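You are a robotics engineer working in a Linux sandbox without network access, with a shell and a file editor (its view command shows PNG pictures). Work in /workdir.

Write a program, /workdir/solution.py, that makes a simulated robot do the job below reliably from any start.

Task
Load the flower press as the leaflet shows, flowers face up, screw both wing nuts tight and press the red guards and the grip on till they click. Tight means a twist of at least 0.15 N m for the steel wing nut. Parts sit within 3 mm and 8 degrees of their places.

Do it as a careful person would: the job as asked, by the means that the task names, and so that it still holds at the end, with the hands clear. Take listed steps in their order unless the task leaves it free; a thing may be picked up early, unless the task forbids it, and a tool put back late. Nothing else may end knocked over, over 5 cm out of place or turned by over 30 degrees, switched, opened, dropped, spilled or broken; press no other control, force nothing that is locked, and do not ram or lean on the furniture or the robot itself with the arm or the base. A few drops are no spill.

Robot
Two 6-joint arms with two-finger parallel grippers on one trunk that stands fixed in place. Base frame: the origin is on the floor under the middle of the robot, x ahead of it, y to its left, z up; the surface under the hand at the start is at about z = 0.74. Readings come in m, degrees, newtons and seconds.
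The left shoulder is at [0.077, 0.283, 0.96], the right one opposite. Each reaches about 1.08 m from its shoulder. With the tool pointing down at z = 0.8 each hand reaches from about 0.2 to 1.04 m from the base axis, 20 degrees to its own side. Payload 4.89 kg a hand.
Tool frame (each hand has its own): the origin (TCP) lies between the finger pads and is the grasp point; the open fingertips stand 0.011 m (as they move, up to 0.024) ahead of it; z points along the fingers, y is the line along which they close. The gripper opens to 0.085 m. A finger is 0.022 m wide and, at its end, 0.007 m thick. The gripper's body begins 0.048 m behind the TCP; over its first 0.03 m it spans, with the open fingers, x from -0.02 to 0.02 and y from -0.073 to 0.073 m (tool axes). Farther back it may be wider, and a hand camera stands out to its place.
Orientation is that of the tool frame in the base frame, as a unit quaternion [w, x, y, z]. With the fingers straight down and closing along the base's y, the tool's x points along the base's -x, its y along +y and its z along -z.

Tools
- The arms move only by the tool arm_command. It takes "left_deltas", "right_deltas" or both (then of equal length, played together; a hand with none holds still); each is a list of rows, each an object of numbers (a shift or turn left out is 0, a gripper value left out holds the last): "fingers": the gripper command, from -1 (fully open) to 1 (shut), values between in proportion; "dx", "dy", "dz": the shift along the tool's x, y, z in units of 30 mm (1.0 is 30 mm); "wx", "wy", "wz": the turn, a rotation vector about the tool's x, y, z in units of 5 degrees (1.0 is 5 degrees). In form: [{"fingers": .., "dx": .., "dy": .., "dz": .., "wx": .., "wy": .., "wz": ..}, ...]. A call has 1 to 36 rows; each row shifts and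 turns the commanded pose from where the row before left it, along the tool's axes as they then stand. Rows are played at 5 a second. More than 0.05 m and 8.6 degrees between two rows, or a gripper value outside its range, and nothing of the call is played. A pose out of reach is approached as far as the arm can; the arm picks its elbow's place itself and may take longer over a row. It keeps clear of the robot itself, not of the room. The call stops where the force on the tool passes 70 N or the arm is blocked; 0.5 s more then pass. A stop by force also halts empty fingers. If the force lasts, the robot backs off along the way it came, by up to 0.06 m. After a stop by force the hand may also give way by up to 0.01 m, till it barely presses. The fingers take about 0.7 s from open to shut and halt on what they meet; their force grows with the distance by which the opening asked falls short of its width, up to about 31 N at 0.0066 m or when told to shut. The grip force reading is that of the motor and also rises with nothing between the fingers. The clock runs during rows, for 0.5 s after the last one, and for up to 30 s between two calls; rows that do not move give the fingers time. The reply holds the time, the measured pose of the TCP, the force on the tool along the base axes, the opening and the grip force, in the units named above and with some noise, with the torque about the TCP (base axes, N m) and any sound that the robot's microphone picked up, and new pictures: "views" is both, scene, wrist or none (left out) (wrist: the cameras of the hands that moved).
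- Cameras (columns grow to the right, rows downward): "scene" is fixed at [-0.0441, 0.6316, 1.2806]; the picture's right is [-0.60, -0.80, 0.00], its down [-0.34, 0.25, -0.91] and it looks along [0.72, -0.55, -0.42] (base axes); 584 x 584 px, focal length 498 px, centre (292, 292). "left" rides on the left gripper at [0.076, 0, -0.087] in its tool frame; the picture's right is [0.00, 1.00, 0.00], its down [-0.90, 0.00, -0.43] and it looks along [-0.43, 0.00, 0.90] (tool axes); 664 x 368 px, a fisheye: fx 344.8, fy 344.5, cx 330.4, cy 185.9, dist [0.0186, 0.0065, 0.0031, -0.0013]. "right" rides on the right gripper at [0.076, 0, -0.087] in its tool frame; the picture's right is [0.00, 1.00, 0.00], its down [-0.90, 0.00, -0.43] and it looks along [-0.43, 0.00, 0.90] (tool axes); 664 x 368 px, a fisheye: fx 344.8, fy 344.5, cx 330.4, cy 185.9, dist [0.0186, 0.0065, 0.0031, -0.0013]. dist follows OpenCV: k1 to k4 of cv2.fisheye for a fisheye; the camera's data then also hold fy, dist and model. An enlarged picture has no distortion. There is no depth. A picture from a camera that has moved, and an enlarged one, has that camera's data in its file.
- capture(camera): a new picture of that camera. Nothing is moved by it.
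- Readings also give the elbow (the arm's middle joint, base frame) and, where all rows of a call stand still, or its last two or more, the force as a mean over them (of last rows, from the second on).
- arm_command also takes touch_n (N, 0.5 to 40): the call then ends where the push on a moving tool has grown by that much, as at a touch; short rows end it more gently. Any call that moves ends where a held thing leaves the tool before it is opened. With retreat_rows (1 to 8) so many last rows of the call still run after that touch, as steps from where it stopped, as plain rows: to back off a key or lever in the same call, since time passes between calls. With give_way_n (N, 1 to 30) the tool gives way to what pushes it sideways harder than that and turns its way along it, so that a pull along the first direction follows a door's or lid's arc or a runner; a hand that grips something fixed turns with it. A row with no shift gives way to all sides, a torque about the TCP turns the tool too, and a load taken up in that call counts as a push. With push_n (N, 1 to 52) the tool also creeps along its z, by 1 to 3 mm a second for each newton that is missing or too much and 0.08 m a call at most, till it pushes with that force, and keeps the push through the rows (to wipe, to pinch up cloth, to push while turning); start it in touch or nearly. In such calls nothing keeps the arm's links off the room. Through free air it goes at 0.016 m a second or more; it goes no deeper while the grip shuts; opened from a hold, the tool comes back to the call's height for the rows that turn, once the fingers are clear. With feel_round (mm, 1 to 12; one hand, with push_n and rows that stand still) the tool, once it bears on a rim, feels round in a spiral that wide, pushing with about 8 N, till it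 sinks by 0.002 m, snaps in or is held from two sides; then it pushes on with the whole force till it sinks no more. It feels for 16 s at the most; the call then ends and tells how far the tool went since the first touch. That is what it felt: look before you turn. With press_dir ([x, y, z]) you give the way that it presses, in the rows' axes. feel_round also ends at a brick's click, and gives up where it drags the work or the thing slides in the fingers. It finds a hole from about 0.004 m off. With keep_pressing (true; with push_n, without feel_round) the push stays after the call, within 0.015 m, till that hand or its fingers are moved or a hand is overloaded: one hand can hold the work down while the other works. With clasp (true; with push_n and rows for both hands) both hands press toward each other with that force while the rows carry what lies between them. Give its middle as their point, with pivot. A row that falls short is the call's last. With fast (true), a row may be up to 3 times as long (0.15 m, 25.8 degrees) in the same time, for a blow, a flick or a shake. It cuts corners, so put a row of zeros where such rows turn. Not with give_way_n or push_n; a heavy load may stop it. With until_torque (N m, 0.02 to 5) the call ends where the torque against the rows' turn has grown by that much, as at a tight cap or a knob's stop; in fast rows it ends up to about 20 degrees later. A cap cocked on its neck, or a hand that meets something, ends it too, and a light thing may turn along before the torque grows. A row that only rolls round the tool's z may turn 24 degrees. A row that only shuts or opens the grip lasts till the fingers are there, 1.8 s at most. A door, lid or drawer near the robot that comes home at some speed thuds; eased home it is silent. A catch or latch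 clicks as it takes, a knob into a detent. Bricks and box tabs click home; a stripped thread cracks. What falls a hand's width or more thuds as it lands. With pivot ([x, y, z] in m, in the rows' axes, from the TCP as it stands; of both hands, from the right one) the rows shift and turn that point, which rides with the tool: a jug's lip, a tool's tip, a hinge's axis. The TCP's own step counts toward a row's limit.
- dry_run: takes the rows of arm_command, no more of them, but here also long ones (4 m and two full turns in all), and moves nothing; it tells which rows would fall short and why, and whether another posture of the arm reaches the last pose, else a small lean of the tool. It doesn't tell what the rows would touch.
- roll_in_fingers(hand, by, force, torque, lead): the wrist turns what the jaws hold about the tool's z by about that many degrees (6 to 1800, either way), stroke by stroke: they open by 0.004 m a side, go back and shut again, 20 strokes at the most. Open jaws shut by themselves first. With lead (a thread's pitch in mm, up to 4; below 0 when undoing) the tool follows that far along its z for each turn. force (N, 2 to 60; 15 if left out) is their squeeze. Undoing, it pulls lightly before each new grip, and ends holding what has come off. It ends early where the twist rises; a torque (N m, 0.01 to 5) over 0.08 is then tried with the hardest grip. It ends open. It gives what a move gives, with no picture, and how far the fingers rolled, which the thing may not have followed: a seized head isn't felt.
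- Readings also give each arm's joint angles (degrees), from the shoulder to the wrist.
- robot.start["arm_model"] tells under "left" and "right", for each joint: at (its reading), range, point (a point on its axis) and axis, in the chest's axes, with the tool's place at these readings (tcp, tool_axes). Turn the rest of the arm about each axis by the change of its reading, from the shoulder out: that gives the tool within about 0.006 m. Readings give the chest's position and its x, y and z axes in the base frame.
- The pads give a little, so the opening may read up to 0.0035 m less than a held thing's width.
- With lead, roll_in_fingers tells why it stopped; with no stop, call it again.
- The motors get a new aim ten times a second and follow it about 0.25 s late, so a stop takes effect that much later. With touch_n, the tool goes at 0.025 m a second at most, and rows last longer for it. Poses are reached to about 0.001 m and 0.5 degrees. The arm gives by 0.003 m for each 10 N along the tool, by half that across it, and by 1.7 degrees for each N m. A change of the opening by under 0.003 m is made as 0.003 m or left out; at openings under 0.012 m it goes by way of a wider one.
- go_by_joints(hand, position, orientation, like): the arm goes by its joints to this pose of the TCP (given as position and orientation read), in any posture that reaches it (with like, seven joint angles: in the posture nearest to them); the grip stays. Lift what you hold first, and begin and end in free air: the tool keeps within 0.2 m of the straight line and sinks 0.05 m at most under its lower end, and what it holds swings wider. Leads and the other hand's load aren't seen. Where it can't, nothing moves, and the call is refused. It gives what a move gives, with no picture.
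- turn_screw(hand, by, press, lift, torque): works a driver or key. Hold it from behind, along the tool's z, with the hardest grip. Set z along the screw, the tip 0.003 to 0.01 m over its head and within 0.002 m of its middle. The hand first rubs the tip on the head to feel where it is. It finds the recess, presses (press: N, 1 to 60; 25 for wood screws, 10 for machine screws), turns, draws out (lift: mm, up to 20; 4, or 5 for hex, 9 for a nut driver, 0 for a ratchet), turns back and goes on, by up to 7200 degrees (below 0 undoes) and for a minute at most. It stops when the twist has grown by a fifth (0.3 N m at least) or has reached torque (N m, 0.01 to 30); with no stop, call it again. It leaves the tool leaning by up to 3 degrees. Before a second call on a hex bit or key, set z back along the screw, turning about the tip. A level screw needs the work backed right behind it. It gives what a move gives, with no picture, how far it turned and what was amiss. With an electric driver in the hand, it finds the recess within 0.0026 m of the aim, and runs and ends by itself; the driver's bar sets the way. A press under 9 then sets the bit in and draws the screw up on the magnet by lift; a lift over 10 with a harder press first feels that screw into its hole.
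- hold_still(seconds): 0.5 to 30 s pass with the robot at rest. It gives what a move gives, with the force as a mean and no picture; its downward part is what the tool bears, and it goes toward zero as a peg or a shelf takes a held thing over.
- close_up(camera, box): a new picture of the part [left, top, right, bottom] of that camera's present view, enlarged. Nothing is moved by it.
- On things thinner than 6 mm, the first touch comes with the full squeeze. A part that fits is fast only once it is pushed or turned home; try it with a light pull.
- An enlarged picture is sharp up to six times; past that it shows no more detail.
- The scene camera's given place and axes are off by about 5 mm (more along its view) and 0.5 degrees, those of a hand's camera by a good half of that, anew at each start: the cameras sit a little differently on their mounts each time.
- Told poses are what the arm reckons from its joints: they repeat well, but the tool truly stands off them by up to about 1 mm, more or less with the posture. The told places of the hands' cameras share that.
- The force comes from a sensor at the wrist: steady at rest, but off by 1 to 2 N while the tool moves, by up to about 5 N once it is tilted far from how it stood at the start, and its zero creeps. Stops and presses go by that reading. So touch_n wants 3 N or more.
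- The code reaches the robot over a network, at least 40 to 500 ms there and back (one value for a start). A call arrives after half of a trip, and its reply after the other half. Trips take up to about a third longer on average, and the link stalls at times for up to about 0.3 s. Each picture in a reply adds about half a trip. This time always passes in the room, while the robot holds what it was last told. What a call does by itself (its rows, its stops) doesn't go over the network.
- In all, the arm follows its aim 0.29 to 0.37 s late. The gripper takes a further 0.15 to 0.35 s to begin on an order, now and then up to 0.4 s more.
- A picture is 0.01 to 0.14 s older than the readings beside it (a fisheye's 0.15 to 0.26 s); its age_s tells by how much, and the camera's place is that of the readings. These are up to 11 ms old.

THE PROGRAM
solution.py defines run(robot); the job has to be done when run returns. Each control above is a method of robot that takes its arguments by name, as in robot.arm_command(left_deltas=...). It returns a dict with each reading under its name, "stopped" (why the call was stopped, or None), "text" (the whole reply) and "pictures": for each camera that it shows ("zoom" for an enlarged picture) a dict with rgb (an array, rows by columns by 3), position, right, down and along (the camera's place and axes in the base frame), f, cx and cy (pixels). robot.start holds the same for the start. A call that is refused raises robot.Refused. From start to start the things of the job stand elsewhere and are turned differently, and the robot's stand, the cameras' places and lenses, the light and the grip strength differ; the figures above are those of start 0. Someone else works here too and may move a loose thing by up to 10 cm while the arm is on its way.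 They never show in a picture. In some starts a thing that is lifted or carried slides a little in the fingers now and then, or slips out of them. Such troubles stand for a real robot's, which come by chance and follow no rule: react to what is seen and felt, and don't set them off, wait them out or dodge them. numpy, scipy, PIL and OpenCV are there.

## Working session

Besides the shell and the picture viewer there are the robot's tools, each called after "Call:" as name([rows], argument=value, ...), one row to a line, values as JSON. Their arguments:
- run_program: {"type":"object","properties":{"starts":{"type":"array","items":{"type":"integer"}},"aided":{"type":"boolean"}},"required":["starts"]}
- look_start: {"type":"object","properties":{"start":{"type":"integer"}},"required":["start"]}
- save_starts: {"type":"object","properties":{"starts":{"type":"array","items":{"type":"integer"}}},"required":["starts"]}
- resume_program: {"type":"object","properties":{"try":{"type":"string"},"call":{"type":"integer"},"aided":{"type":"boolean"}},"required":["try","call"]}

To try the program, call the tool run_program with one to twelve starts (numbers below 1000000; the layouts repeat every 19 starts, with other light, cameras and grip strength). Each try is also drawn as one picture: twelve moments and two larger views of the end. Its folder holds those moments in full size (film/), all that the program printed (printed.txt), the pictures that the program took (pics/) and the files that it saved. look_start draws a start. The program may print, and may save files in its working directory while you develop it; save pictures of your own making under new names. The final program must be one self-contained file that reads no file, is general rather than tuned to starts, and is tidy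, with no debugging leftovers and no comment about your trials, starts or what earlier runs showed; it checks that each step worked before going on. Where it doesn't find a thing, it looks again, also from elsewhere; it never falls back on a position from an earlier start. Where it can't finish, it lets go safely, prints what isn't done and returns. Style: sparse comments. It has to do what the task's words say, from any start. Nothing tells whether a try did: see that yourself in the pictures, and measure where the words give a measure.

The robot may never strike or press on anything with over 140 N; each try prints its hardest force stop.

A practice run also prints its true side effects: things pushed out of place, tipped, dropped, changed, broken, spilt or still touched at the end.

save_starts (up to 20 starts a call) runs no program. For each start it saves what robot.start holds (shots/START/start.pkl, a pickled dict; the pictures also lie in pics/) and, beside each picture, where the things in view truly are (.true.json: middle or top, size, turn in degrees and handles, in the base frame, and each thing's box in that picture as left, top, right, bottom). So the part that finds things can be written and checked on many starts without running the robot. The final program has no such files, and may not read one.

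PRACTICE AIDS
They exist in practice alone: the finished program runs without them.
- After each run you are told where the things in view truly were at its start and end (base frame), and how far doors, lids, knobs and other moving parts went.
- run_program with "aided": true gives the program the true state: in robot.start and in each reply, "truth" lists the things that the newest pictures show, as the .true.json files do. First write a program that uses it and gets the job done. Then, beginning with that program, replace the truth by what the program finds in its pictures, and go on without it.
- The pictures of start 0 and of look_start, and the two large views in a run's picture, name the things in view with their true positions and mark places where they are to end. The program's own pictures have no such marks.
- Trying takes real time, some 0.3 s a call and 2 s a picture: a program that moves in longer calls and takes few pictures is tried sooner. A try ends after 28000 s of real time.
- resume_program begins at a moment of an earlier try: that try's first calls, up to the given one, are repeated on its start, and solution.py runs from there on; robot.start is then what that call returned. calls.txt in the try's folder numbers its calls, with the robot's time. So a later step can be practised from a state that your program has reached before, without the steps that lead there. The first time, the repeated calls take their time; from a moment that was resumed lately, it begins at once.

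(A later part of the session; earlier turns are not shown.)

Call:
run_program(starts=[0,2,3], aided=true)

```text
start 0: the program ran to its end; ended at 466 s after 175 calls; force stops 0; side effects: none; picture: runs/044_start0/film.png
truly, at the start (base frame, m): flower press base middle [0.792, 0.044, 0.79], turned -125.0 degrees; corrugated divider middle [0.743, 0.188, 0.752], turned 4.0 degrees; flower blotter middle [0.744, -0.309, 0.752], turned -2.0 degrees; corrugated divider middle [0.727, 0.267, 0.752], turned -2.0 degrees; flower blotter middle [0.73, -0.165, 0.752], turned -3.0 degrees; corrugated divider middle [0.809, 0.341, 0.749], turned 4.0 degrees; flower blotter middle [0.747, -0.246, 0.752], turned 0.0 degrees; corrugated divider middle [0.729, 0.41, 0.752], turned -2.0 degrees; flower blotter middle [0.75, -0.398, 0.752], turned 7.0 degrees; corrugated divider middle [0.725, 0.485, 0.752], turned -9.0 degrees; flower press top middle [0.749, -0.084, 0.756], turned 1.0 degrees; thick washer middle [0.59, 0.356, 0.749], turned -89.0 degrees; thick washer middle [0.595, 0.468, 0.75], turned -93.0 degrees; steel wing nut middle [0.61, 0.204, 0.747], turned -54.0 degrees; steel wing nut middle [0.634, 0.083, 0.747], turned 71.0 degrees; stud guard middle [0.595, 0.273, 0.748], turned 56.0 degrees
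truly, at the end (base frame, m): flower press base middle [0.792, 0.044, 0.79], turned -125.0 degrees; corrugated divider middle [0.72, 0.208, 0.752], turned 3.0 degrees; flower blotter middle [0.792, 0.044, 0.762], turned 55.0 degrees; corrugated divider middle [0.727, 0.267, 0.752], turned -2.0 degrees; flower blotter middle [0.73, -0.165, 0.752], turned -3.0 degrees; corrugated divider middle [0.792, 0.045, 0.758], turned 55.0 degrees; flower blotter middle [0.747, -0.246, 0.752], turned 0.0 degrees; corrugated divider middle [0.729, 0.41, 0.752], turned -2.0 degrees; flower blotter middle [0.75, -0.398, 0.752], turned 7.0 degrees; corrugated divider middle [0.725, 0.485, 0.752], turned -9.0 degrees; flower press top middle [0.749, -0.084, 0.756], turned 1.0 degrees; thick washer middle [0.574, 0.361, 0.742], turned -102.0 degrees; thick washer middle [0.595, 0.468, 0.75], turned -93.0 degrees; steel wing nut middle [0.61, 0.204, 0.747], turned -54.0 degrees; steel wing nut middle [0.634, 0.083, 0.747], turned 71.0 degrees; stud guard middle [0.595, 0.273, 0.748], turned 56.0 degrees
END t=466 calls=175 pics=64 real=546 mem=316 left=15 snaps=0

start 2: the program ran to its end; ended at 1310 s after 554 calls; force stops 0; side effects: gw press blotter on the floor; picture: runs/044_start2/film.png
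truly, at the start (base frame, m): flower press base middle [0.86, 0.047, 0.79], turned -159.0 degrees; corrugated divider middle [0.904, 0.151, 0.749], turned -2.0 degrees; flower blotter middle [0.814, -0.31, 0.752], turned -2.0 degrees; corrugated divider middle [0.809, 0.271, 0.752], turned 2.0 degrees; flower blotter middle [0.818, -0.158, 0.752], turned -2.0 degrees; corrugated divider middle [0.83, 0.336, 0.752], turned 0.0 degrees; flower blotter middle [0.937, -0.244, 0.748], turned 1.0 degrees; corrugated divider middle [0.84, 0.411, 0.752], turned 4.0 degrees; flower blotter middle [0.901, -0.422, 0.749], turned -11.0 degrees; corrugated divider middle [0.85, 0.514, 0.751], turned -10.0 degrees; flower press top middle [0.808, -0.07, 0.756], turned 7.0 degrees; thick washer middle [0.675, 0.281, 0.742], turned -98.0 degrees; thick washer middle [0.679, 0.439, 0.747], turned -90.0 degrees; steel wing nut middle [0.693, -0.268, 0.747], turned 29.0 degrees; steel wing nut middle [0.705, -0.371, 0.747], turned -67.0 degrees; stud guard middle [0.7, 0.519, 0.748], turned -145.0 degrees
truly, at the end (base frame, m): flower press base middle [0.701, 0.208, 0.79], turned -84.0 degrees; corrugated divider middle [0.947, 0.276, 0.742], turned -90.0 degrees; flower blotter middle [0.425, 0.257, 0.002], turned 17.0 degrees; corrugated divider middle [0.809, 0.271, 0.752], turned 2.0 degrees; flower blotter middle [0.818, -0.158, 0.752], turned -2.0 degrees; corrugated divider middle [0.83, 0.336, 0.752], turned 0.0 degrees; flower blotter middle [0.937, -0.244, 0.748], turned 1.0 degrees; corrugated divider middle [0.702, 0.208, 0.758], turned -84.0 degrees; flower blotter middle [0.901, -0.422, 0.749], turned -11.0 degrees; corrugated divider middle [0.85, 0.514,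 0.751], turned -10.0 degrees; flower press top middle [0.928, -0.116, 0.746], turned 90.0 degrees; thick washer middle [0.734, 0.369, 0.742], turned -69.0 degrees; thick washer middle [0.679, 0.439, 0.747], turned -90.0 degrees; steel wing nut middle [0.693, -0.268, 0.747], turned 29.0 degrees; steel wing nut middle [0.705, -0.371, 0.747], turned -67.0 degrees; stud guard middle [0.7, 0.519, 0.748], turned -145.0 degrees
Trying again: something is in the way of the fingers at the base.
Trying again: there is no way to bring the press within reach.
Trying again: there is no way to bring the press within reach.
Trying again: the pink slipped out.
Trying again: the pink slipped out.
Stopped: no pink can be found. Not done: pink, divider, yellow, divider, blue, divider, purple, divider, top, washer, washer, nut, nut, guard, guard, grip.
END t=1310 calls=554 pics=218 real=1681 mem=313 left=16 snaps=0

start 3: the program ran to its end; ended at 427 s after 180 calls; force stops 0; side effects: none; picture: runs/044_start3/film.png
truly, at the start (base frame, m): flower press base middle [0.682, 0.045, 0.79], turned 84.0 degrees; corrugated divider middle [0.694, 0.183, 0.752], turned 6.0 degrees; flower blotter middle [0.673, -0.314, 0.752], turned 1.0 degrees; corrugated divider middle [0.68, 0.262, 0.752], turned 1.0 degrees; flower blotter middle [0.704, -0.162, 0.752], turned 1.0 degrees; corrugated divider middle [0.752, 0.338, 0.749], turned 4.0 degrees; flower blotter middle [0.698, -0.23, 0.752], turned 4.0 degrees; corrugated divider middle [0.68, 0.41, 0.752], turned -1.0 degrees; flower blotter middle [0.684, -0.406, 0.752], turned 15.0 degrees; corrugated divider middle [0.676, 0.533, 0.748], turned 7.0 degrees; flower press top middle [0.804, 0.042, 0.746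], turned 94.0 degrees; thick washer middle [0.544, 0.401, 0.75], turned -92.0 degrees; thick washer middle [0.51, 0.483, 0.742], turned -92.0 degrees; steel wing nut middle [0.61, 0.019, 0.747], turned -62.0 degrees; steel wing nut middle [0.559, -0.168, 0.747], turned -34.0 degrees; stud guard middle [0.576, 0.277, 0.748], turned -76.0 degrees
truly, at the end (base frame, m): flower press base middle [0.682, 0.045, 0.79], turned 84.0 degrees; corrugated divider middle [0.697, 0.216, 0.752], turned 5.0 degrees; flower blotter middle [0.683, 0.043, 0.762], turned 84.0 degrees; corrugated divider middle [0.68, 0.263, 0.752], turned 3.0 degrees; flower blotter middle [0.704, -0.162, 0.752], turned 1.0 degrees; corrugated divider middle [0.681, 0.044, 0.758], turned -96.0 degrees; flower blotter middle [0.698, -0.23, 0.752], turned 4.0 degrees; corrugated divider middle [0.68, 0.41, 0.752], turned -1.0 degrees; flower blotter middle [0.684, -0.406, 0.752], turned 15.0 degrees; corrugated divider middle [0.676, 0.533, 0.748], turned 7.0 degrees; flower press top middle [0.804, 0.042, 0.746], turned 94.0 degrees; thick washer middle [0.579, 0.449, 0.742], turned -91.0 degrees; thick washer middle [0.51, 0.483, 0.742], turned -92.0 degrees; steel wing nut middle [0.61, 0.019, 0.747], turned -62.0 degrees; steel wing nut middle [0.559, -0.168, 0.747], turned -34.0 degrees; stud guard middle [0.576, 0.277, 0.748], turned -76.0 degrees
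END t=427 calls=180 pics=62 real=546 mem=320 left=15 snaps=0
```

```bash
cd /workdir; for s in 0 3; do echo == $s; sed -n '/= things/,$p' runs/044_start$s/log.txt | grep -v "^      " | cut -c1-190 | head -90; done
```

```text
== 0
 135.5 #62   = things missing {'nut': 1}
 135.5 #62  = things 
 174.7 #66   ~ examine best_of [v30,v31] q0.85 d [ 0.08  0.03 -0.59] rot [ 2.1  0.1 -0.1]
 174.7 #66  = inspect True pink(742.5 -309.6 750.0 y-1.7 t0.4) q0.85
 174.7 #66  = turning_over None
 188.9 #71   ~ examine best_of [v32,v33] q0.80 d [ 0.07 -0.42 -0.52] rot [2.5 0.4 0. ]
 188.9 #71  = inspect True divider(742.4 188.1 749.8 y4.0 t0.3) q0.80
 188.9 #71  > drag divider(742.4 188.1 749.8 y4.0 t0.3) q0.80
 196.7 #74   . l {'touch_n': 4} [743.  188.7 777.5] F [-0.1, -0.2, 1.1] M [0.04, -0.04, 0.01] w 0.0 stopped in row 6 (left hand): the force on the tool changed by as much as was asked; the c
 198.4 #75   . l {'push_n': 4} [739.2 191.7 777.5] F [-0.9, -2.8, 5.5] M [0.14, 0.09, 0.01] w 0.0
 200.2 #76   . l {'push_n': 4} [735.2 194.5 777.1] F [0.7, -1.0, 3.5] M [0.03, -0.02, 0.0] w 0.0
 201.9 #77   . l {'push_n': 4} [731.2 198.5 777.4] F [1.3, -0.7, 3.9] M [-0.04, 0.02, 0.01] w 0.0
 203.7 #78   . l {'push_n': 4} [727.5 201.  777.4] F [0.5, -0.8, 2.6] M [0.0, -0.03, 0.01] w 0.0
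 205.5 #79   . l {'push_n': 4} [723.8 204.6 777.4] F [-0.1, -1.2, 2.8] M [0.02, 0.01, 0.03] w 0.0
 207.2 #80   . l {'push_n': 4} [720.4 207.7 777.4] F [2.4, -2.0, 5.0] M [0.02, 0.02, 0.01] w 0.0
 209.1 #81   . l {'push_n': 4} [716.2 210.3 777.5] F [2.1, -1.2, 3.5] M [-0.01, 0.08, 0.01] w 0.0
 209.1 #81  > look_for_lost
 230.8 #90   > search [v34,v35,v36,v37] [14,36,60,95]
 269.4 #94     ~ examine best_of [v38,v39] q0.82 d [0.09 0.26 0.35] rot [-2.2 -0.   0. ]
 269.4 #94    = inspect True divider(720.0 207.5 750.0 y3.0 t0.5) q0.82
 281.3 #98     ~ examine best_of [v40,v41] q0.74 d [ 0.68 -0.07 -0.37] rot [-1.  -2.8  0.3]
 281.3 #98    = inspect True nut(625.3 86.1 747.2 y70.7 t88.0) q0.74
 281.3 #98   = things missing {}
 290.9 #102   ~ examine best_of [v42,v43] q0.76 d [-0.59 -0.02 -0.13] rot [-1.4 -0.9 -1.1]
 290.9 #102  = inspect True washer(590.6 356.8 747.2 y-5.0 t38.5) q0.76
 290.9 #102  > drag washer(590.6 356.8 747.2 y-5.0 t38.5) q0.76
 298.9 #105   . l {'touch_n': 4} [590.1 356.2 776.5] F [0.6, 0.0, 0.9] M [-0.03, 0.04, 0.03] w 0.0 stopped in row 8 (left hand): the force on the tool changed by as much as was asked; the co
 300.6 #106   . l {'push_n': 4} [587.7 359.3 776.5] F [1.9, -2.0, 4.5] M [0.0, 0.02, 0.0] w 0.0
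 302.4 #107   . l {'push_n': 4} [583.6 363.2 776.4] F [0.7, -1.5, 4.7] M [-0.06, -0.06, 0.0] w 0.0
 304.1 #108   . l {'push_n': 4} [579.1 367.6 775.3] F [0.1, -0.6, 0.3] M [0.07, 0.02, 0.0] w 0.0
 305.9 #109   . l {'push_n': 4} [575.9 371.1 770.8] F [0.7, -0.4, 0.5] M [0.05, 0.09, 0.03] w 0.0
 307.7 #110   . l {'push_n': 4} [573.  374.9 768.5] F [1.6, -1.0, 5.4] M [0.14, -0.04, 0.03] w 0.0
 309.4 #111   . l {'push_n': 4} [568.4 378.5 767.3] F [-0.1, -0.6, 1.9] M [0.12, -0.02, 0.01] w 0.0
 311.2 #112   . l {'push_n': 4} [565.1 382.  764.6] F [0.2, -0.1, 0.7] M [0.0, 0.03, 0.01] w 0.0
 311.2 #112  > look_for_lost
 333.8 #121   > search [v44,v45,v46,v47] [14]
 345.2 #125     ~ examine best_of [v48,v49] q0.77 d [ 0.22  0.12 -2.39] rot [13.5  3.9 -0.1]
 345.2 #125    = inspect True washer(573.7 361.2 740.3 y0.4 t0.5) q0.77
 345.2 #125   = things missing {}
 345.2 #125  > load divider@0,16
 360.8 #129    ~ examine best_of [v50,v51] q0.77 d [ 0.18  0.12 -1.35] rot [-3.6  0.1  0.3]
 360.8 #129   = inspect True divider(807.9 340.8 747.0 y3.7 t5.2) q0.77
 360.8 #129   > take divider(807.9 340.8 747.0 y3.7 t5.2) q0.77 Move[left c0.8 d7.0 drop7 to(791.5 43.7 756.2 y54.7 t0.3)]
 366.8 #132    ~ take fit [v52] q0.99 d [ 0.1   0.16 -0.1 ] rot [0.  0.2 0.1]
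 375.2 #135   = took divider(10.1 0.0 16.1 y-179.8 t179.5) q0.77 tool (819.4 341.9 762.1 y4 t4.9) w 0.0448
 375.2 #135   > put_on divider@0,16 Move[left c0.8 d7.0 drop7 to(791.5 43.7 756.2 y54.7 t0.3)]
 379.1 #137    ~ see_load fit [v53] q0.94 d [ 0.16 -0.24 -0.42] rot [-0.1 -0.3 -0.1]
 379.1 #137    ~ fit_press fit [v53] q0.82 d [-0.22  0.58 -0.27] rot [ 0.  0. -0.]
 381.2 #139    ~ see_load fit [v54] q0.89 d [-0.15  0.11  0.11] rot [-0.1  0.1  0.1]
 394.9 #145    = release divider(792.0 44.8 763.7 y54.8 t0.2) q0.77 rel (0.9 -0.1 24.0 y0.1 t0.2) tool (797.8 53.1 780.2 y55 t0.5)
 394.9 #145  = load False
 394.9 #145  > load divider@0,16
 405.0 #150     ~ fit_press fit [v55,v56] q0.77 d [ 0.29 -0.3  -0.67] rot [ 0.  -0.   0.1]
 405.0 #150    = press (791.6 43.9 739.3 y54.7 t0.0)
 405.0 #150    ~ see_part best_of [v55,v56] q0.75 d [0.5  0.79 1.18] rot [1.7 2.5 0.1]
 405.0 #150   = see_part divider(0.9 0.2 16.0 y0.1 t0.0) q0.75
 405.0 #150  = load True
 405.0 #150  > load pink@0,20
 419.7 #155    ~ examine best_of [v57,v58] q0.86 d [ 0.01 -0.32  0.27] rot [ 3.4 -0.2  0. ]
 419.7 #155   = inspect True pink(742.5 -309.8 750.3 y-1.7 t3.8) q0.86
 419.7 #155   > take pink(742.5 -309.8 750.3 y-1.7 t3.8) q0.86 Move[right c3.4 d7.0 drop7 to(791.6 43.9 759.3 y54.7 t0.0)]
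 426.1 #158    ~ take fit [v59] q0.97 d [ 0.05  0.1  -0.44] rot [-0.5  0.   0. ]
 432.8 #160   = took pink(-9.8 -0.0 17.9 y179.7 t179.7) q0.86 tool (732.7 -310.4 767.7 y-2 t3.6) w 0.0451
 432.8 #160   > put_on pink@0,20 Move[right c3.4 d7.0 drop7 to(791.6 43.9 759.3 y54.7 t0.0)]
 437.4 #162    ~ see_load fit [v60] q0.87 d [ 0.19 -0.36 -0.08] rot [-0.5 -1.1 -0. ]
 437.4 #162    ~ fit_press fit [v60] q0.85 d [-0.8  -0.   -0.03] rot [ 0. -0.  0.]
 439.4 #164    ~ see_load fit [v61] q0.92 d [-0.26 -0.03 -0.14] rot [-0.5 -0.7 -0. ]
 451.4 #169    = release pink(791.2 43.0 767.9 y54.9 t0.2) q0.86 rel (-0.5 -0.8 27.9 y0.1 t0.2) tool (786.1 35.1 786.0 y55 t2.2)
 451.4 #169  = load False
 451.4 #169  > load pink@0,20
 459.9 #174     ~ fit_press fit [v62,v63] q0.76 d [ 0.31 -0.59 -0.4 ] rot [-0.  -0.   0.1]
 459.9 #174    = press (791.2 43.3 739.6 y54.8 t0.0)
 459.9 #174    ~ see_part best_of [v62,v63] q0.82 d [-0.39 -0.18  0.64] rot [0.4 0.2 0. ]
 459.9 #174   = see_part pink(-0.4 0.2 20.0 y0.0 t0.0) q0.82
 459.9 #174  = load True
 459.9 #174  > withdraw
 459.9 #174   > recover
== 3
 120.1 #62   = things missing {}
 120.1 #62  = things 
 158.4 #66   ~ examine best_of [v30,v31] q0.84 d [-0.04 -0.23  0.68] rot [ 3.3  0.3 -0.1]
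 158.4 #66  = inspect True pink(672.8 -315.2 750.7 y0.8 t3.0) q0.84
 158.4 #66  = turning_over None
 171.2 #71   ~ examine best_of [v32,v33] q0.81 d [-0.17 -0.2  -0.35] rot [ 2.5  0.1 -0. ]
 171.2 #71  = inspect True divider(693.5 183.1 749.7 y6.4 t0.2) q0.81
 171.2 #71  > drag divider(693.5 183.1 749.7 y6.4 t0.2) q0.81
 178.3 #74   . l {'touch_n': 4} [694.  183.7 777.5] F [0.7, 0.3, 0.2] M [-0.03, 0.09, 0.01] w 0.0 stopped in row 6 (left hand): the force on the tool changed by as much as was asked; the com
 179.8 #75   . l {'push_n': 4} [694.8 188.8 777.6] F [-0.1, -2.0, 4.6] M [-0.02, 0.03, 0.01] w 0.0
 181.4 #76   . l {'push_n': 4} [695.  193.5 777.6] F [-0.7, -2.6, 3.9] M [0.04, -0.09, 0.0] w 0.0
 183.0 #77   . l {'push_n': 4} [695.7 198.  777.6] F [-0.2, -2.4, 4.4] M [0.01, 0.06, 0.0] w 0.0
 184.5 #78   . l {'push_n': 4} [695.6 204.  777.5] F [0.2, -0.8, 2.3] M [-0.06, -0.03, 0.01] w 0.0
 186.1 #79   . l {'push_n': 4} [696.6 209.4 777.8] F [-0.2, -1.4, 2.0] M [-0.03, 0.05, 0.0] w 0.0
 187.7 #80   . l {'push_n': 4} [697.  213.6 777.6] F [-1.0, -1.0, 1.8] M [-0.06, -0.08, 0.01] w 0.0
 189.2 #81   . l {'push_n': 4} [697.6 218.2 777.7] F [-0.8, -2.4, 3.4] M [-0.06, 0.12, 0.02] w 0.0
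 189.2 #81  > look_for_lost
 209.3 #90   > search [v34,v35,v36,v37] [14,36,60,95]
 247.0 #94     ~ examine best_of [v38,v39] q0.81 d [ 0.01  0.06 -0.16] rot [ 0.3 -0.2  0.1]
 247.0 #94    = inspect True divider(696.4 215.7 749.7 y4.9 t1.0) q0.81
 247.0 #94   = things missing {}
 256.0 #98   ~ examine best_of [v40,v41] q0.73 d [0.46 0.43 3.4 ] rot [ 5.9 16.7 -0.3]
 256.0 #98  = inspect True washer(543.0 400.3 748.1 y0.0 t2.5) q0.73
 256.0 #98  > drag washer(543.0 400.3 748.1 y0.0 t2.5) q0.73
 263.4 #101   . l {'touch_n': 4} [543.8 400.8 776.6] F [0.1, 0.2, 0.0] M [-0.03, 0.01, 0.01] w 0.0 stopped in row 6 (left hand): the force on the tool changed by as much as was asked; the co
 265.0 #102   . l {'push_n': 4} [546.1 404.6 776.8] F [-1.8, -1.5, 5.0] M [-0.09, -0.05, 0.02] w 0.0
 266.6 #103   . l {'push_n': 4} [549.4 408.7 776.8] F [-1.0, -1.0, 2.1] M [-0.02, -0.02, 0.02] w 0.0
 268.1 #104   . l {'push_n': 4} [552.6 413.3 776.7] F [-0.7, -1.3, 2.5] M [-0.03, -0.04, 0.0] w 0.0
 269.7 #105   . l {'push_n': 4} [555.3 416.9 776.8] F [-2.1, -0.5, 5.5] M [-0.12, 0.0, 0.01] w 0.0
 271.3 #106   . l {'push_n': 4} [558.3 420.8 776.7] F [-1.5, -1.1, 2.8] M [0.03, 0.03, 0.0] w 0.0
 272.9 #107   . l {'push_n': 4} [561.7 424.9 777. ] F [-1.3, -2.6, 4.9] M [0.06, -0.01, 0.02] w 0.0
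 274.4 #108   . l {'push_n': 4} [564.4 429.9 776. ] F [-0.3, -0.1, 2.3] M [0.01, 0.02, 0.0] w 0.0
 276.0 #109   . l {'push_n': 4} [567.7 433.6 772.9] F [-0.3, -0.5, -0.7] M [0.09, -0.04, 0.01] w 0.0
 277.6 #110   . l {'push_n': 4} [570.6 437.5 768.7] F [-1.9, -0.7, 4.2] M [0.02, 0.0, 0.01] w 0.0
 279.2 #111   . l {'push_n': 4} [574.  441.8 768.8] F [-1.1, -0.1, 2.3] M [-0.12, -0.01, 0.01] w 0.0
 280.7 #112   . l {'push_n': 4} [576.6 445.7 768.7] F [-1.3, -1.4, 4.3] M [-0.09, 0.04, 0.01] w 0.0
 282.3 #113   . l {'push_n': 4} [579.5 449.9 768.6] F [-1.4, -2.3, 4.3] M [0.01, -0.01, 0.01] w 0.0
 283.9 #114   . l {'push_n': 4} [582.7 453.6 768.6] F [-1.8, -1.5, 5.1] M [-0.08, 0.04, 0.0] w 0.0
 285.4 #115   . l {'push_n': 4} [586.2 458.4 768.7] F [-0.4, -0.8, 2.2] M [-0.05, 0.0, 0.01] w 0.0
 285.4 #115  > look_for_lost
 306.2 #124   > search [v42,v43,v44,v45] [14]
 316.3 #128     ~ examine best_of [v46,v47] q0.79 d [-0.44  0.24 -0.33] rot [ 0.8 -1.  -0. ]
 316.3 #128    = inspect True washer(578.6 448.2 740.3 y-0.2 t1.4) q0.79
 316.3 #128   = things missing {}
 316.3 #128  > load divider@0,16
 329.4 #132    ~ examine best_of [v48,v49] q0.80 d [ 0.14  0.42 -1.27] rot [-1.1 -0.4  0.1]
 329.4 #132   = inspect True divider(751.6 338.1 747.2 y3.7 t5.5) q0.80
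 329.4 #132   > take divider(751.6 338.1 747.2 y3.7 t5.5) q0.80 Move[left c0.8 d7.0 drop7 to(682.2 44.6 756.4 y-96.2 t0.3)]
 334.8 #135    ~ take fit [v50] q1.00 d [ 0.09 -0.15 -0.02] rot [0.2 0.2 0. ]
 342.6 #138   = took divider(9.7 0.0 16.3 y179.8 t179.7) q0.80 tool (763.0 338.3 762.4 y4 t5.9) w 0.0447
 342.6 #138   > put_on divider@0,16 Move[left c0.8 d7.0 drop7 to(682.2 44.6 756.4 y-96.2 t0.3)]
 347.4 #140    ~ see_load fit [v51] q0.95 d [ 0.6   0.65 -1.5 ] rot [-1.7  0.3 -0.1]
 347.4 #140    ~ fit_press fit [v51] q0.83 d [-0.48 -0.37 -0.12] rot [-0.  0.  0.]
 349.0 #142    ~ see_load fit [v52] q0.90 d [-0.1   0.02 -0.01] rot [-0.1  0.2 -0. ]
 363.5 #150    = release divider(681.2 43.7 761.9 y-96.3 t0.3) q0.80 rel (-0.7 0.5 22.0 y179.8 t0.3) tool (679.6 32.9 779.4 y-96 t2.0)
 363.5 #150  = load False
 363.5 #150  > load divider@0,16
 372.3 #155     ~ fit_press fit [v53,v54] q0.77 d [-0.04  0.4  -0.24] rot [ 0.  -0.  -0.1]
 372.3 #155    = press (681.7 44.7 739.8 y83.7 t0.0)
 372.3 #155    ~ see_part best_of [v53,v54] q0.75 d [-1.07 -0.83  0.77] rot [-0.2  0.3 -0.2]
 372.3 #155   = see_part divider(-0.9 1.0 16.0 y179.8 t0.0) q0.75
 372.3 #155  = load True
 372.3 #155  > load pink@0,20
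 385.3 #160    ~ examine best_of [v55,v56] q0.83 d [-0.17  0.23 -0.27] rot [-2.5  0.2 -0. ]
 385.3 #160   = inspect True pink(672.6 -315.0 750.4 y0.7 t0.6) q0.83
 385.3 #160   > take pink(672.6 -315.0 750.4 y0.7 t0.6) q0.83 Move[right c1.1 d7.0 drop6 to(681.7 44.7 759.7 y83.7 t0.0)]
 390.6 #163    ~ take fit [v57] q0.99 d [-0.14 -0.02  0.06] rot [-0.2  0.1  0.1]
 396.6 #165   = took pink(10.2 -0.0 17.5 y179.6 t179.7) q0.83 tool (682.8 -314.7 768.0 y0 t0.7) w 0.0447
 396.6 #165   > put_on pink@0,20 Move[right c1.1 d7.0 drop6 to(681.7 44.7 759.7 y83.7 t0.0)]
 401.0 #167    ~ see_load fit [v58] q0.96 d [ 0.17  0.38 -0.18] rot [ 0.3 -0.3 -0.2]
 401.0 #167    ~ fit_press fit [v58] q0.87 d [-0.17 -1.17 -0.25] rot [ 0.  0. -0.]
 402.6 #169    ~ see_load fit [v59] q0.99 d [-0.25 -0.23 -0.23] rot [ 0.1 -0.1  0. ]
 413.5 #174    = release pink(682.3 42.0 766.1 y83.9 t0.3) q0.83 rel (-1.5 -1.0 26.4 y0.2 t0.3) tool (683.8 52.2 784.0 y84 t1.0)
 413.5 #174  = load False
 413.5 #174  > load pink@0,20
 421.6 #179     ~ fit_press fit [v60,v61] q0.70 d [ 0.43 -0.74 -0.17] rot [-0.  -0.   0.1]
 421.6 #179    = press (681.9 42.8 739.8 y83.7 t0.0)
 421.6 #179    ~ see_part best_of [v60,v61] q0.82 d [ 0.47 -0.81  0.64] rot [-0.1 -0.4 -0.2]
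 421.6 #179   = see_part pink(-0.8 -0.6 20.0 y-0.2 t0.0) q0.82
 421.6 #179  = load True
 421.6 #179  > withdraw
 421.6 #179   > recover
```

View /workdir/runs/044_start2/film.png

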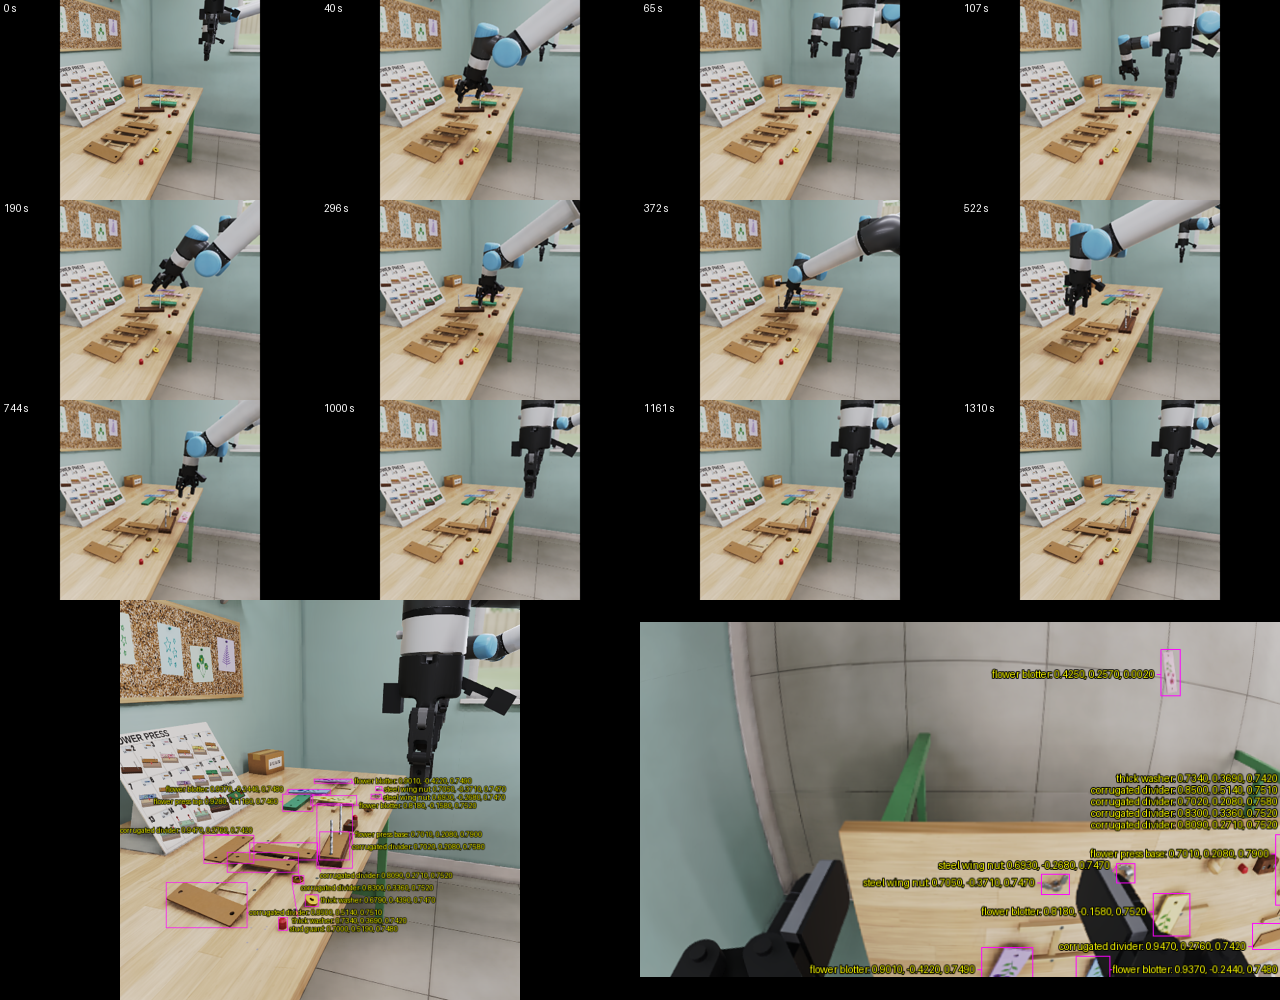

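```bash
cd /workdir; sed -n '/= things/,$p' runs/044_start2/log.txt | grep -v "push_n" | cut -c1-230 | head -170
```

```text
 106.8 #58   = things missing {}
 106.8 #58  = things 
      purple(901.5 -420.2 747.9 y-11.0 t5.6) q0.92 
      yellow(819.1 -155.9 749.9 y-2.4 t0.2) q0.90 
      blue(937.3 -242.0 745.8 y0.9 t4.1) q0.90 
      pink(814.6 -308.2 749.9 y-1.7 t0.3) q0.89 
      divider(849.9 513.8 749.2 y170.0 t15.4) q0.84 
      divider(903.5 151.7 747.3 y-2.2 t17.1) q0.83 
      divider(840.3 411.3 749.6 y3.6 t0.5) q0.82 
      divider(830.0 336.1 749.4 y0.0 t1.2) q0.82 
      top(809.2 -68.0 749.6 y7.4 t0.7) q0.81 
      divider(808.9 271.3 749.5 y1.9 t0.4) q0.81 
      washer(680.2 439.6 745.3 y1.2 t27.0) q0.86 
      washer(675.5 281.7 740.6 y0.0 t2.8) q0.84 
      nut(713.8 -365.7 747.2 y-68.0 t87.3) q0.76 
      nut(688.9 -258.3 747.5 y28.7 t92.0) q0.71 
      guard(700.6 519.9 740.3 y0.1 t2.7) q0.68 
      guard(723.6 105.6 743.4 y0.1 t2.4) q0.64 
      grip(669.9 -85.6 755.6 y51.3 t92.6) q0.52 
      base(860.2 46.7 741.0 y21.6 t0.7) q0.72 missing {}
 144.7 #62   ~ examine best_of [v28,v29] q0.85 d [-0.77 -0.04  0.27] rot [ 0.1 -0.2 -0.1]
 144.7 #62  = inspect True pink(813.8 -308.2 750.1 y-1.7 t0.3) q0.85
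 144.7 #62  = turning_over None
 157.5 #67   ~ examine best_of [v30,v31] q0.83 d [ 0.18 -0.1  -0.62] rot [-0.5  0.  -0. ]
 157.5 #67  = inspect True divider(903.7 151.6 747.1 y-2.2 t16.6) q0.83
 157.5 #67  > drag divider(903.7 151.6 747.1 y-2.2 t16.6) q0.83
 164.1 #70   . l {'touch_n': 4} [903.7 150.8 775.8] F [0.3, -0.4, 1.1] M [0.06, 0.03, 0.0] w 0.0 stopped in row 8 (left hand): the force on the tool changed by as much as was asked; the commanded pose now lies on the row's line, a
 174.2 #77  > look_for_lost
 190.3 #86   > search [v32,v33,v34,v35] [14,36,60,95]
 227.1 #90     ~ examine best_of [v36,v37] q0.81 d [-0.27 -0.28 -0.37] rot [-0.4 -0.   0. ]
 227.1 #90    = inspect True divider(900.4 157.4 747.4 y-1.1 t5.7) q0.81
 227.1 #90   = things missing {}
 235.8 #94   ~ examine best_of [v38,v39] q0.78 d [-0.38  0.19 -1.22] rot [-2.2  1.1 -0.1]
 235.8 #94  = inspect True washer(675.1 281.8 740.1 y-0.0 t0.6) q0.78
 235.8 #94  > drag washer(675.1 281.8 740.1 y-0.0 t0.6) q0.78
 242.9 #97   . l {'touch_n': 4} [675.  281.8 768.8] F [0.0, -0.8, 1.0] M [0.09, 0.03, 0.01] w 0.0 stopped in row 11 (left hand): the force on the tool changed by as much as was asked; the commanded pose now lies on the row's line,
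 254.5 #105  > look_for_lost
 273.6 #114   > search [v40,v41,v42,v43] [14]
 282.4 #118     ~ examine best_of [v44,v45] q0.79 d [-0.12  0.25 -0.53] rot [-0.  -1.2 -2.2]
 282.4 #118    = inspect True washer(703.0 308.9 740.0 y-0.0 t0.1) q0.79
 282.4 #118   = things missing {}
 282.4 #118  > load divider@0,16
 290.9 #122    ~ fit_press fit [v46,v47] q0.79 d [-0.85  0.51 -0.36] rot [-0.   0.  -0.2]
 290.9 #122   = press (859.3 47.2 739.6 y21.4 t0.0)
 290.9 #122   = nearer_press Move[left c9.0 d7.0 drop4 to(699.3 207.2 740.0 y96.4 t0.0)]
 290.9 #122   > clear_round base(699.3 207.2 740.0 y96.4 t0.0) q0.72
 300.5 #126     ~ examine best_of [v48,v49] q0.73 d [ 0.55  0.45 -3.98] rot [-2.2  0.8  0. ]
 300.5 #126    = inspect True guard(724.1 105.7 740.0 y0.1 t0.2) q0.73
 300.5 #126    > take guard(724.1 105.7 740.0 y0.1 t0.2) q0.73 Move[left c1.6 d5.0 drop0 to(708.5 -14.7 740.3 y0.1 t2.4)]
 305.6 #129     ~ take fit [v50] q0.74 d [-0.13 -0.09 -0.1 ] rot [-0. -0.  0.]
 310.7 #131    = took guard(-0.3 -0.0 28.6 y164.7 t179.7) q0.73 tool (723.7 105.8 768.5 y-15 t0.1) w 0.0137
 310.7 #131    > set_down left 
 313.3 #133     ~ see_load fit [v51] q0.85 d [ 0.39  0.09 -0.45] rot [-0.1 -0.2 -0. ]
 317.9 #135     = release guard(708.7 -15.2 739.1 y0.1 t2.6) q0.73 rel (-163.0 -3.1 -0.5 y-21.3 t2.6) tool (707.5 -16.4 767.2 y-15 t2.7)
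 317.9 #135    = set_down guard(708.7 -15.2 739.1 y0.1 t2.6) q0.73
 317.9 #135   = clear_round True
 325.0 #140    ~ fit_press fit [v52,v53] q0.83 d [ 0.15 -0.04 -0.47] rot [-0.  0.  0.]
 325.0 #140   = press (859.4 47.1 739.5 y21.4 t0.0)
 325.0 #140   = nearer_press Move[left c8.0 d7.0 drop4 to(699.4 207.1 740.0 y96.4 t0.0)]
 325.0 #140   > clear_round base(699.4 207.1 740.0 y96.4 t0.0) q0.72
 333.7 #144     ~ examine best_of [v54,v55] q0.81 d [ 0.02 -0.13 -0.84] rot [ 0.7 -0.2 -0. ]
 333.7 #144    = inspect True washer(703.0 308.8 740.2 y-0.0 t0.9) q0.81
 333.7 #144    > take washer(703.0 308.8 740.2 y-0.0 t0.9) q0.81 Move[left c1.6 d2.4 drop0 to(733.0 368.9 740.0 y30.0 t0.0)]
 338.9 #147     ~ take fit [v56] q0.83 d [-0.06 -0.04  0.01] rot [-0.2  0.1 -0. ]
 344.1 #149     . l {'touch_n': 4} [703.3 307.7 763.4] F [0.3, 0.0, 0.6] M [0.0, 0.07, 0.01] w 0.0345 stopped in row 4 (left hand): the force on the tool changed by as much as was asked; the commanded pose now lies on the row's li
 345.3 #150    = took washer(0.4 -0.0 23.3 y164.9 t179.9) q0.81 tool (703.2 308.2 763.5 y-15 t0.8) w 0.0237
 345.3 #150    > set_down left 
 348.0 #152     ~ see_load fit [v57] q0.77 d [ 0.07 -0.18  0.09] rot [-0.6  0.2 -0. ]
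 351.2 #153     . l {'touch_n': 4} [734.6 368.2 764.4] F [1.0, -0.8, -0.3] M [0.12, 0.12, 0.01] w 0.0237 stopped in row 13 (left hand): the force on the tool changed by as much as was asked; the commanded pose now lies on the row'
 353.3 #155     = release washer(733.7 368.7 740.1 y29.7 t0.3) q0.81 rel (0.4 345.2 0.6 y8.3 t0.3) tool (733.8 368.8 763.4 y15 t0.6)
 353.3 #155    = set_down washer(733.7 368.7 740.1 y29.7 t0.3) q0.81
 353.3 #155   = clear_round True
 361.4 #160    ~ fit_press fit [v58,v59] q0.82 d [ 0.16 -0.09 -0.3 ] rot [-0. -0.  0.]
 361.4 #160   = press (859.6 47.1 739.7 y21.5 t0.0)
 361.4 #160   = nearer_press Move[left c7.0 d7.0 drop4 to(699.6 207.1 740.0 y96.5 t0.0)]
 361.4 #160   > take base(859.6 47.1 739.7 y21.5 t0.0) q0.72 Move[left c7.0 d7.0 drop4 to(699.6 207.1 740.0 y96.5 t0.0)]
 370.0 #163    ~ take fit [v60] q0.85 d [-0.5   0.6  -0.55] rot [-0.1  0.2  0. ]
 372.2 #164    . l {'touch_n': 4} [877.9  53.8 779. ] F [-0.3, -1.0, -0.5] M [0.14, -0.1, 0.05] w 0.0664 stopped in row 8 (left hand): the force on the tool changed by as much as was asked; the commanded pose now lies on the row's
 373.2 #165   ! take Trouble('something is in the way of the fingers at the base')
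 373.2 #165  ! load Trouble('something is in the way of the fingers at the base')
 373.2 #165  > recover
 373.2 #165  > load divider@0,16
 382.7 #170    ~ fit_press fit [v61,v62] q0.81 d [-0.54  0.07 -0.38] rot [-0.  0.  0.]
 382.7 #170   = press (859.1 47.1 739.6 y21.5 t0.0)
 382.7 #170   = nearer_press None
 382.7 #170   > clear_round base(859.1 47.1 739.6 y21.5 t0.0) q0.72
 390.6 #174     ~ examine best_of [v63,v64] q0.81 d [ 0.08  0.09 -0.41] rot [ 0.3 -0.  -0. ]
 390.6 #174    = inspect True divider(900.4 157.5 747.4 y-1.1 t5.6) q0.81
 390.6 #174    > take divider(900.4 157.5 747.4 y-1.1 t5.6) q0.81 Move[left c3.3 d7.0 drop6 to(945.6 277.4 740.0 y-90.0 t0.0)]
 395.5 #177     ~ take fit [v65] q0.99 d [-0.39  0.12  0.08] rot [-0.1  0.3  0. ]
 401.2 #179    = took divider(10.3 0.0 17.2 y179.6 t170.0) q0.81 tool (909.1 157.0 765.5 y-1 t4.1) w 0.0449
 401.2 #179    > set_down left 
 405.4 #181     ~ see_load fit [v66] q0.92 d [ 0.12 -0.16 -0.32] rot [-0.4 -0.5 -0.2]
 408.3 #182     . l {'touch_n': 4} [946.9 268.7 763.8] F [1.6, -0.1, 0.6] M [0.0, 0.24, -0.04] w 0.0449 stopped in row 11 (left hand): the force on the tool changed by as much as was asked; the commanded pose now lies on the row's
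 410.6 #184     = release divider(946.5 276.5 744.0 y-90.4 t0.3) q0.81 rel (165.3 181.5 4.4 y-111.9 t0.3) tool (946.5 269.5 763.1 y-91 t9.9)
 410.6 #184    = set_down divider(946.5 276.5 744.0 y-90.4 t0.3) q0.81
 410.6 #184   = clear_round True
 418.2 #189    ~ fit_press fit [v67,v68] q0.80 d [-0.01 -0.18 -0.31] rot [-0.  0.  0.]
 418.2 #189   = press (859.0 46.9 739.7 y21.5 t0.0)
 418.2 #189   = nearer_press None
 418.2 #189   > clear_round base(859.0 46.9 739.7 y21.5 t0.0) q0.72
 432.8 #194     ~ examine best_of [v69,v70] q0.86 d [ 0.07 -0.09  0.82] rot [ 1.9  0.3 -0. ]
 432.8 #194    = inspect True top(809.3 -67.9 750.5 y7.3 t1.3) q0.86
 432.8 #194    > take top(809.3 -67.9 750.5 y7.3 t1.3) q0.86 Move[right c3.3 d6.0 drop1 to(929.2 -113.0 740.0 y90.0 t0.0)]
 437.8 #197     ~ take fit [v71] q0.82 d [ 0.39 -0.06 -0.53] rot [-0.2  0.2  0. ]
 443.4 #199    = took top(11.4 -0.0 21.7 y-180.0 t169.8) q0.86 tool (817.2 -67.8 773.3 y7 t10.1) w 0.048
 443.4 #199    > set_down right 
 447.2 #201     ~ see_load fit [v72] q0.79 d [ 0.34 -0.28  0.23] rot [ 0.3 -0.6  0. ]
 450.9 #202     . r {'touch_n': 4} [ 928.5 -106.2  763.6] F [-0.9, -0.6, 2.2] M [0.11, 0.02, 0.02] w 0.048 stopped in row 14 (right hand): the force on the tool changed by as much as was asked; the commanded pose now lies on the r
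 453.2 #204     = release top(929.1 -112.7 740.1 y90.0 t0.3) q0.86 rel (6.7 -174.2 0.4 y68.5 t0.3) tool (928.9 -105.0 763.2 y90 t10.0)
 453.2 #204    = set_down top(929.1 -112.7 740.1 y90.0 t0.3) q0.86
 453.2 #204   = clear_round True
 467.1 #209    ~ fit_press fit [v73,v74] q0.87 d [ 0.11  0.13 -0.62] rot [0. 0. 0.]
 467.1 #209   = press (859.2 47.1 739.4 y21.5 t0.0)
 467.1 #209   = nearer_press None
 467.1 #209   > clear_round base(859.2 47.1 739.4 y21.5 t0.0) q0.72
 467.1 #209   = clear_round False
 467.1 #209  ! load Trouble('there is no way to bring the press within reach')
 467.1 #209  > recover
 467.1 #209  > load divider@0,16
 474.4 #213    ~ fit_press fit [v75,v76] q0.80 d [-0.19  0.01 -0.4 ] rot [ 0.   0.  -0.1]
 474.4 #213   = press (859.0 47.1 739.6 y21.4 t0.0)
 474.4 #213   = nearer_press None
 474.4 #213   > clear_round base(859.0 47.1 739.6 y21.4 t0.0) q0.72
 474.4 #213   = clear_round False
 474.4 #213  ! load Trouble('there is no way to bring the press within reach')
 474.4 #213  > recover
 474.4 #213  > load divider@0,16
 481.7 #217    ~ fit_press fit [v77,v78] q0.86 d [ 0.28 -0.01 -0.6 ] rot [-0.  0.  0.]
 481.7 #217   = press (859.2 47.1 739.4 y21.5 t0.0)
 481.7 #217   = nearer_press Move[left c7.4 d2.7 drop0 to(699.2 207.1 740.0 y96.5 t0.0)]
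 481.7 #217   > take base(859.2 47.1 739.4 y21.5 t0.0) q0.72 Move[left c7.4 d2.7 drop0 to(699.2 207.1 740.0 y96.5 t0.0)]
 490.4 #220    ~ take fit [v79] q0.86 d [-0.64 -0.07 -0.08] rot [-0.1  0.2  0. ]
 497.4 #223   = took base(-15.7 -0.0 26.6 y-0.2 t169.7) q0.72 tool (868.8 50.4 768.3 y-159 t10.1) w 0.056
 497.4 #223   > set_down left 
 501.3 #225    ~ see_load fit [v80] q0.61 d [-0.78  1.13 -1.67] rot [ 0.9  0.4 -0.7]
 501.3 #225    ~ see_load best_of [v80] q0.67 d [-0.19  1.54 -4.73] rot [ 3.7 -2.1 -0.2]
 504.7 #226    . l {'touch_n': 4} [700.4 217.4 773.8] F [-0.6, -1.0, 0.7] M [0.35, -0.01, 0.05] w 0.056 stopped in row 13 (left hand): the force on the tool changed by as much as was asked; the commanded pose now lies on the row's
 507.0 #228    = release base(700.4 207.3 740.5 y96.4 t0.5) q0.72 rel (-89.2 207.3 1.1 y74.9 t0.5) tool (700.0 218.1 773.6 y-84 t6.9)
 507.0 #228   = set_down base(700.4 207.3 740.5 y96.4 t0.5) q0.72
 515.4 #233    ~ fit_press fit [v81,v82] q0.88 d [ 1.72  0.9  -0.27] rot [-0.  -0.  -0.4]
 515.4 #233   = press (701.0 208.0 739.7 y96.1 t0.0)
 526.5 #237    ~ examine best_of [v83,v84] q0.82 d [-0.21 -0.33  0.03] rot [-0.7  0.1  0. ]
 526.5 #237   = inspect True divider(840.1 411.0 749.6 y3.6 t0.2) q0.82
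 526.5 #237   > take divider(840.1 411.0 749.6 y3.6 t0.2) q0.82 Move[left c1.0 d7.0 drop7 to(701.0 208.0 755.7 y-83.9 t0.0)]
 531.6 #240    ~ take fit [v85] q1.00 d [ 0.22 -0.07  0.2 ] rot [ 0.1  0.1 -0. ]
 537.2 #242   = took divider(10.7 0.0 16.9 y179.7 t179.4) q0.82 tool (850.9 411.9 766.8 y3 t0.6) w 0.0449
 537.2 #242   > put_on divider@0,16 Move[left c1.0 d7.0 drop7 to(701.0 208.0 755.7 y-83.9 t0.0)]
 541.5 #244    ~ see_load fit [v86] q0.95 d [ 0.27  0.08 -2.48] rot [-3.1 -0.  -0.2]
 541.5 #244    ~ fit_press fit [v86] q0.93 d [-0.28  0.02 -0.18] rot [-0.   0.   0.1]
 542.9 #246    ~ see_load fit [v87] q0.83 d [-0.15 -0.3   0.24] rot [-0.   0.1 -0. ]
 554.2 #252    = release divider(701.4 208.8 761.2 y-83.9 t0.3) q0.82 rel (0.7 -0.8 21.4 y179.9 t0.3) tool (702.5 197.6 779.9 y-84 t2.7)
 554.2 #252  = load False
 554.2 #252  > load divider@0,16
 562.5 #257     ~ fit_press fit [v88,v89] q0.85 d [ 0.22 -0.03 -0.51] rot [-0.  0. -0.]
 562.5 #257    = press (700.9 208.0 739.5 y96.2 t0.0)
 562.5 #257    ~ see_part best_of [v88,v89] q0.72 d [ 1.02  0.66 -0.24] rot [ 0.   0.3 -0. ]
 562.5 #257   = see_part divider(0.5 -1.1 16.0 y180.0 t0.0) q0.72
 562.5 #257  = load True
 562.5 #257  > load pink@0,20
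 575.4 #263    ~ examine best_of [v90,v91] q0.89 d [ 0.29 -0.31 -0.22] rot [-0.3  0.  -0. ]
 575.4 #263   = inspect True pink(814.1 -308.5 749.9 y-1.7 t0.5) q0.89
 575.4 #263   > take pink(814.1 -308.5 749.9 y-1.7 t0.5) q0.89 Move[right c2.1 d7.0 drop7 to(700.9 208.0 759.4 y96.2 t0.0)]
 580.8 #266    ~ take fit [v92] q0.97 d [0.22 0.11 0.44] rot [ 0.3  0.3 -0. ]
 584.5 #267    . r {'touch_n': 4} [ 805.  -308.8  770.3] F [-0.8, 0.5, 1.7] M [-0.07, -0.06, -0.01] w 0.0553 stopped in row 15 (right hand): the force on the tool changed by as much as was asked; the commanded pose now lies on the
 586.5 #268   = took pink(-9.1 -0.0 21.8 y-179.9 t179.6) q0.89 tool (805.2 -307.6 772.1 y-2 t0.4) w 0.0452
 586.5 #268   > put_on pink@0,20 Move[right c2.1 d7.0 drop7 to(700.9 208.0 759.4 y96.2 t0.0)]
 590.7 #269    . r {} [648.2 139.7 880.8] F [-0.3, 0.2, 0.7] M [-0.01, -0.03, 0.0] w 0.0 stopped in row 17 (right hand): the held thing left the tool; the commanded pose is now the measured one
 590.7 #269   ! put_on Trouble('the pink slipped out')
 590.7 #269  ! load Trouble('the pink slipped out')
```

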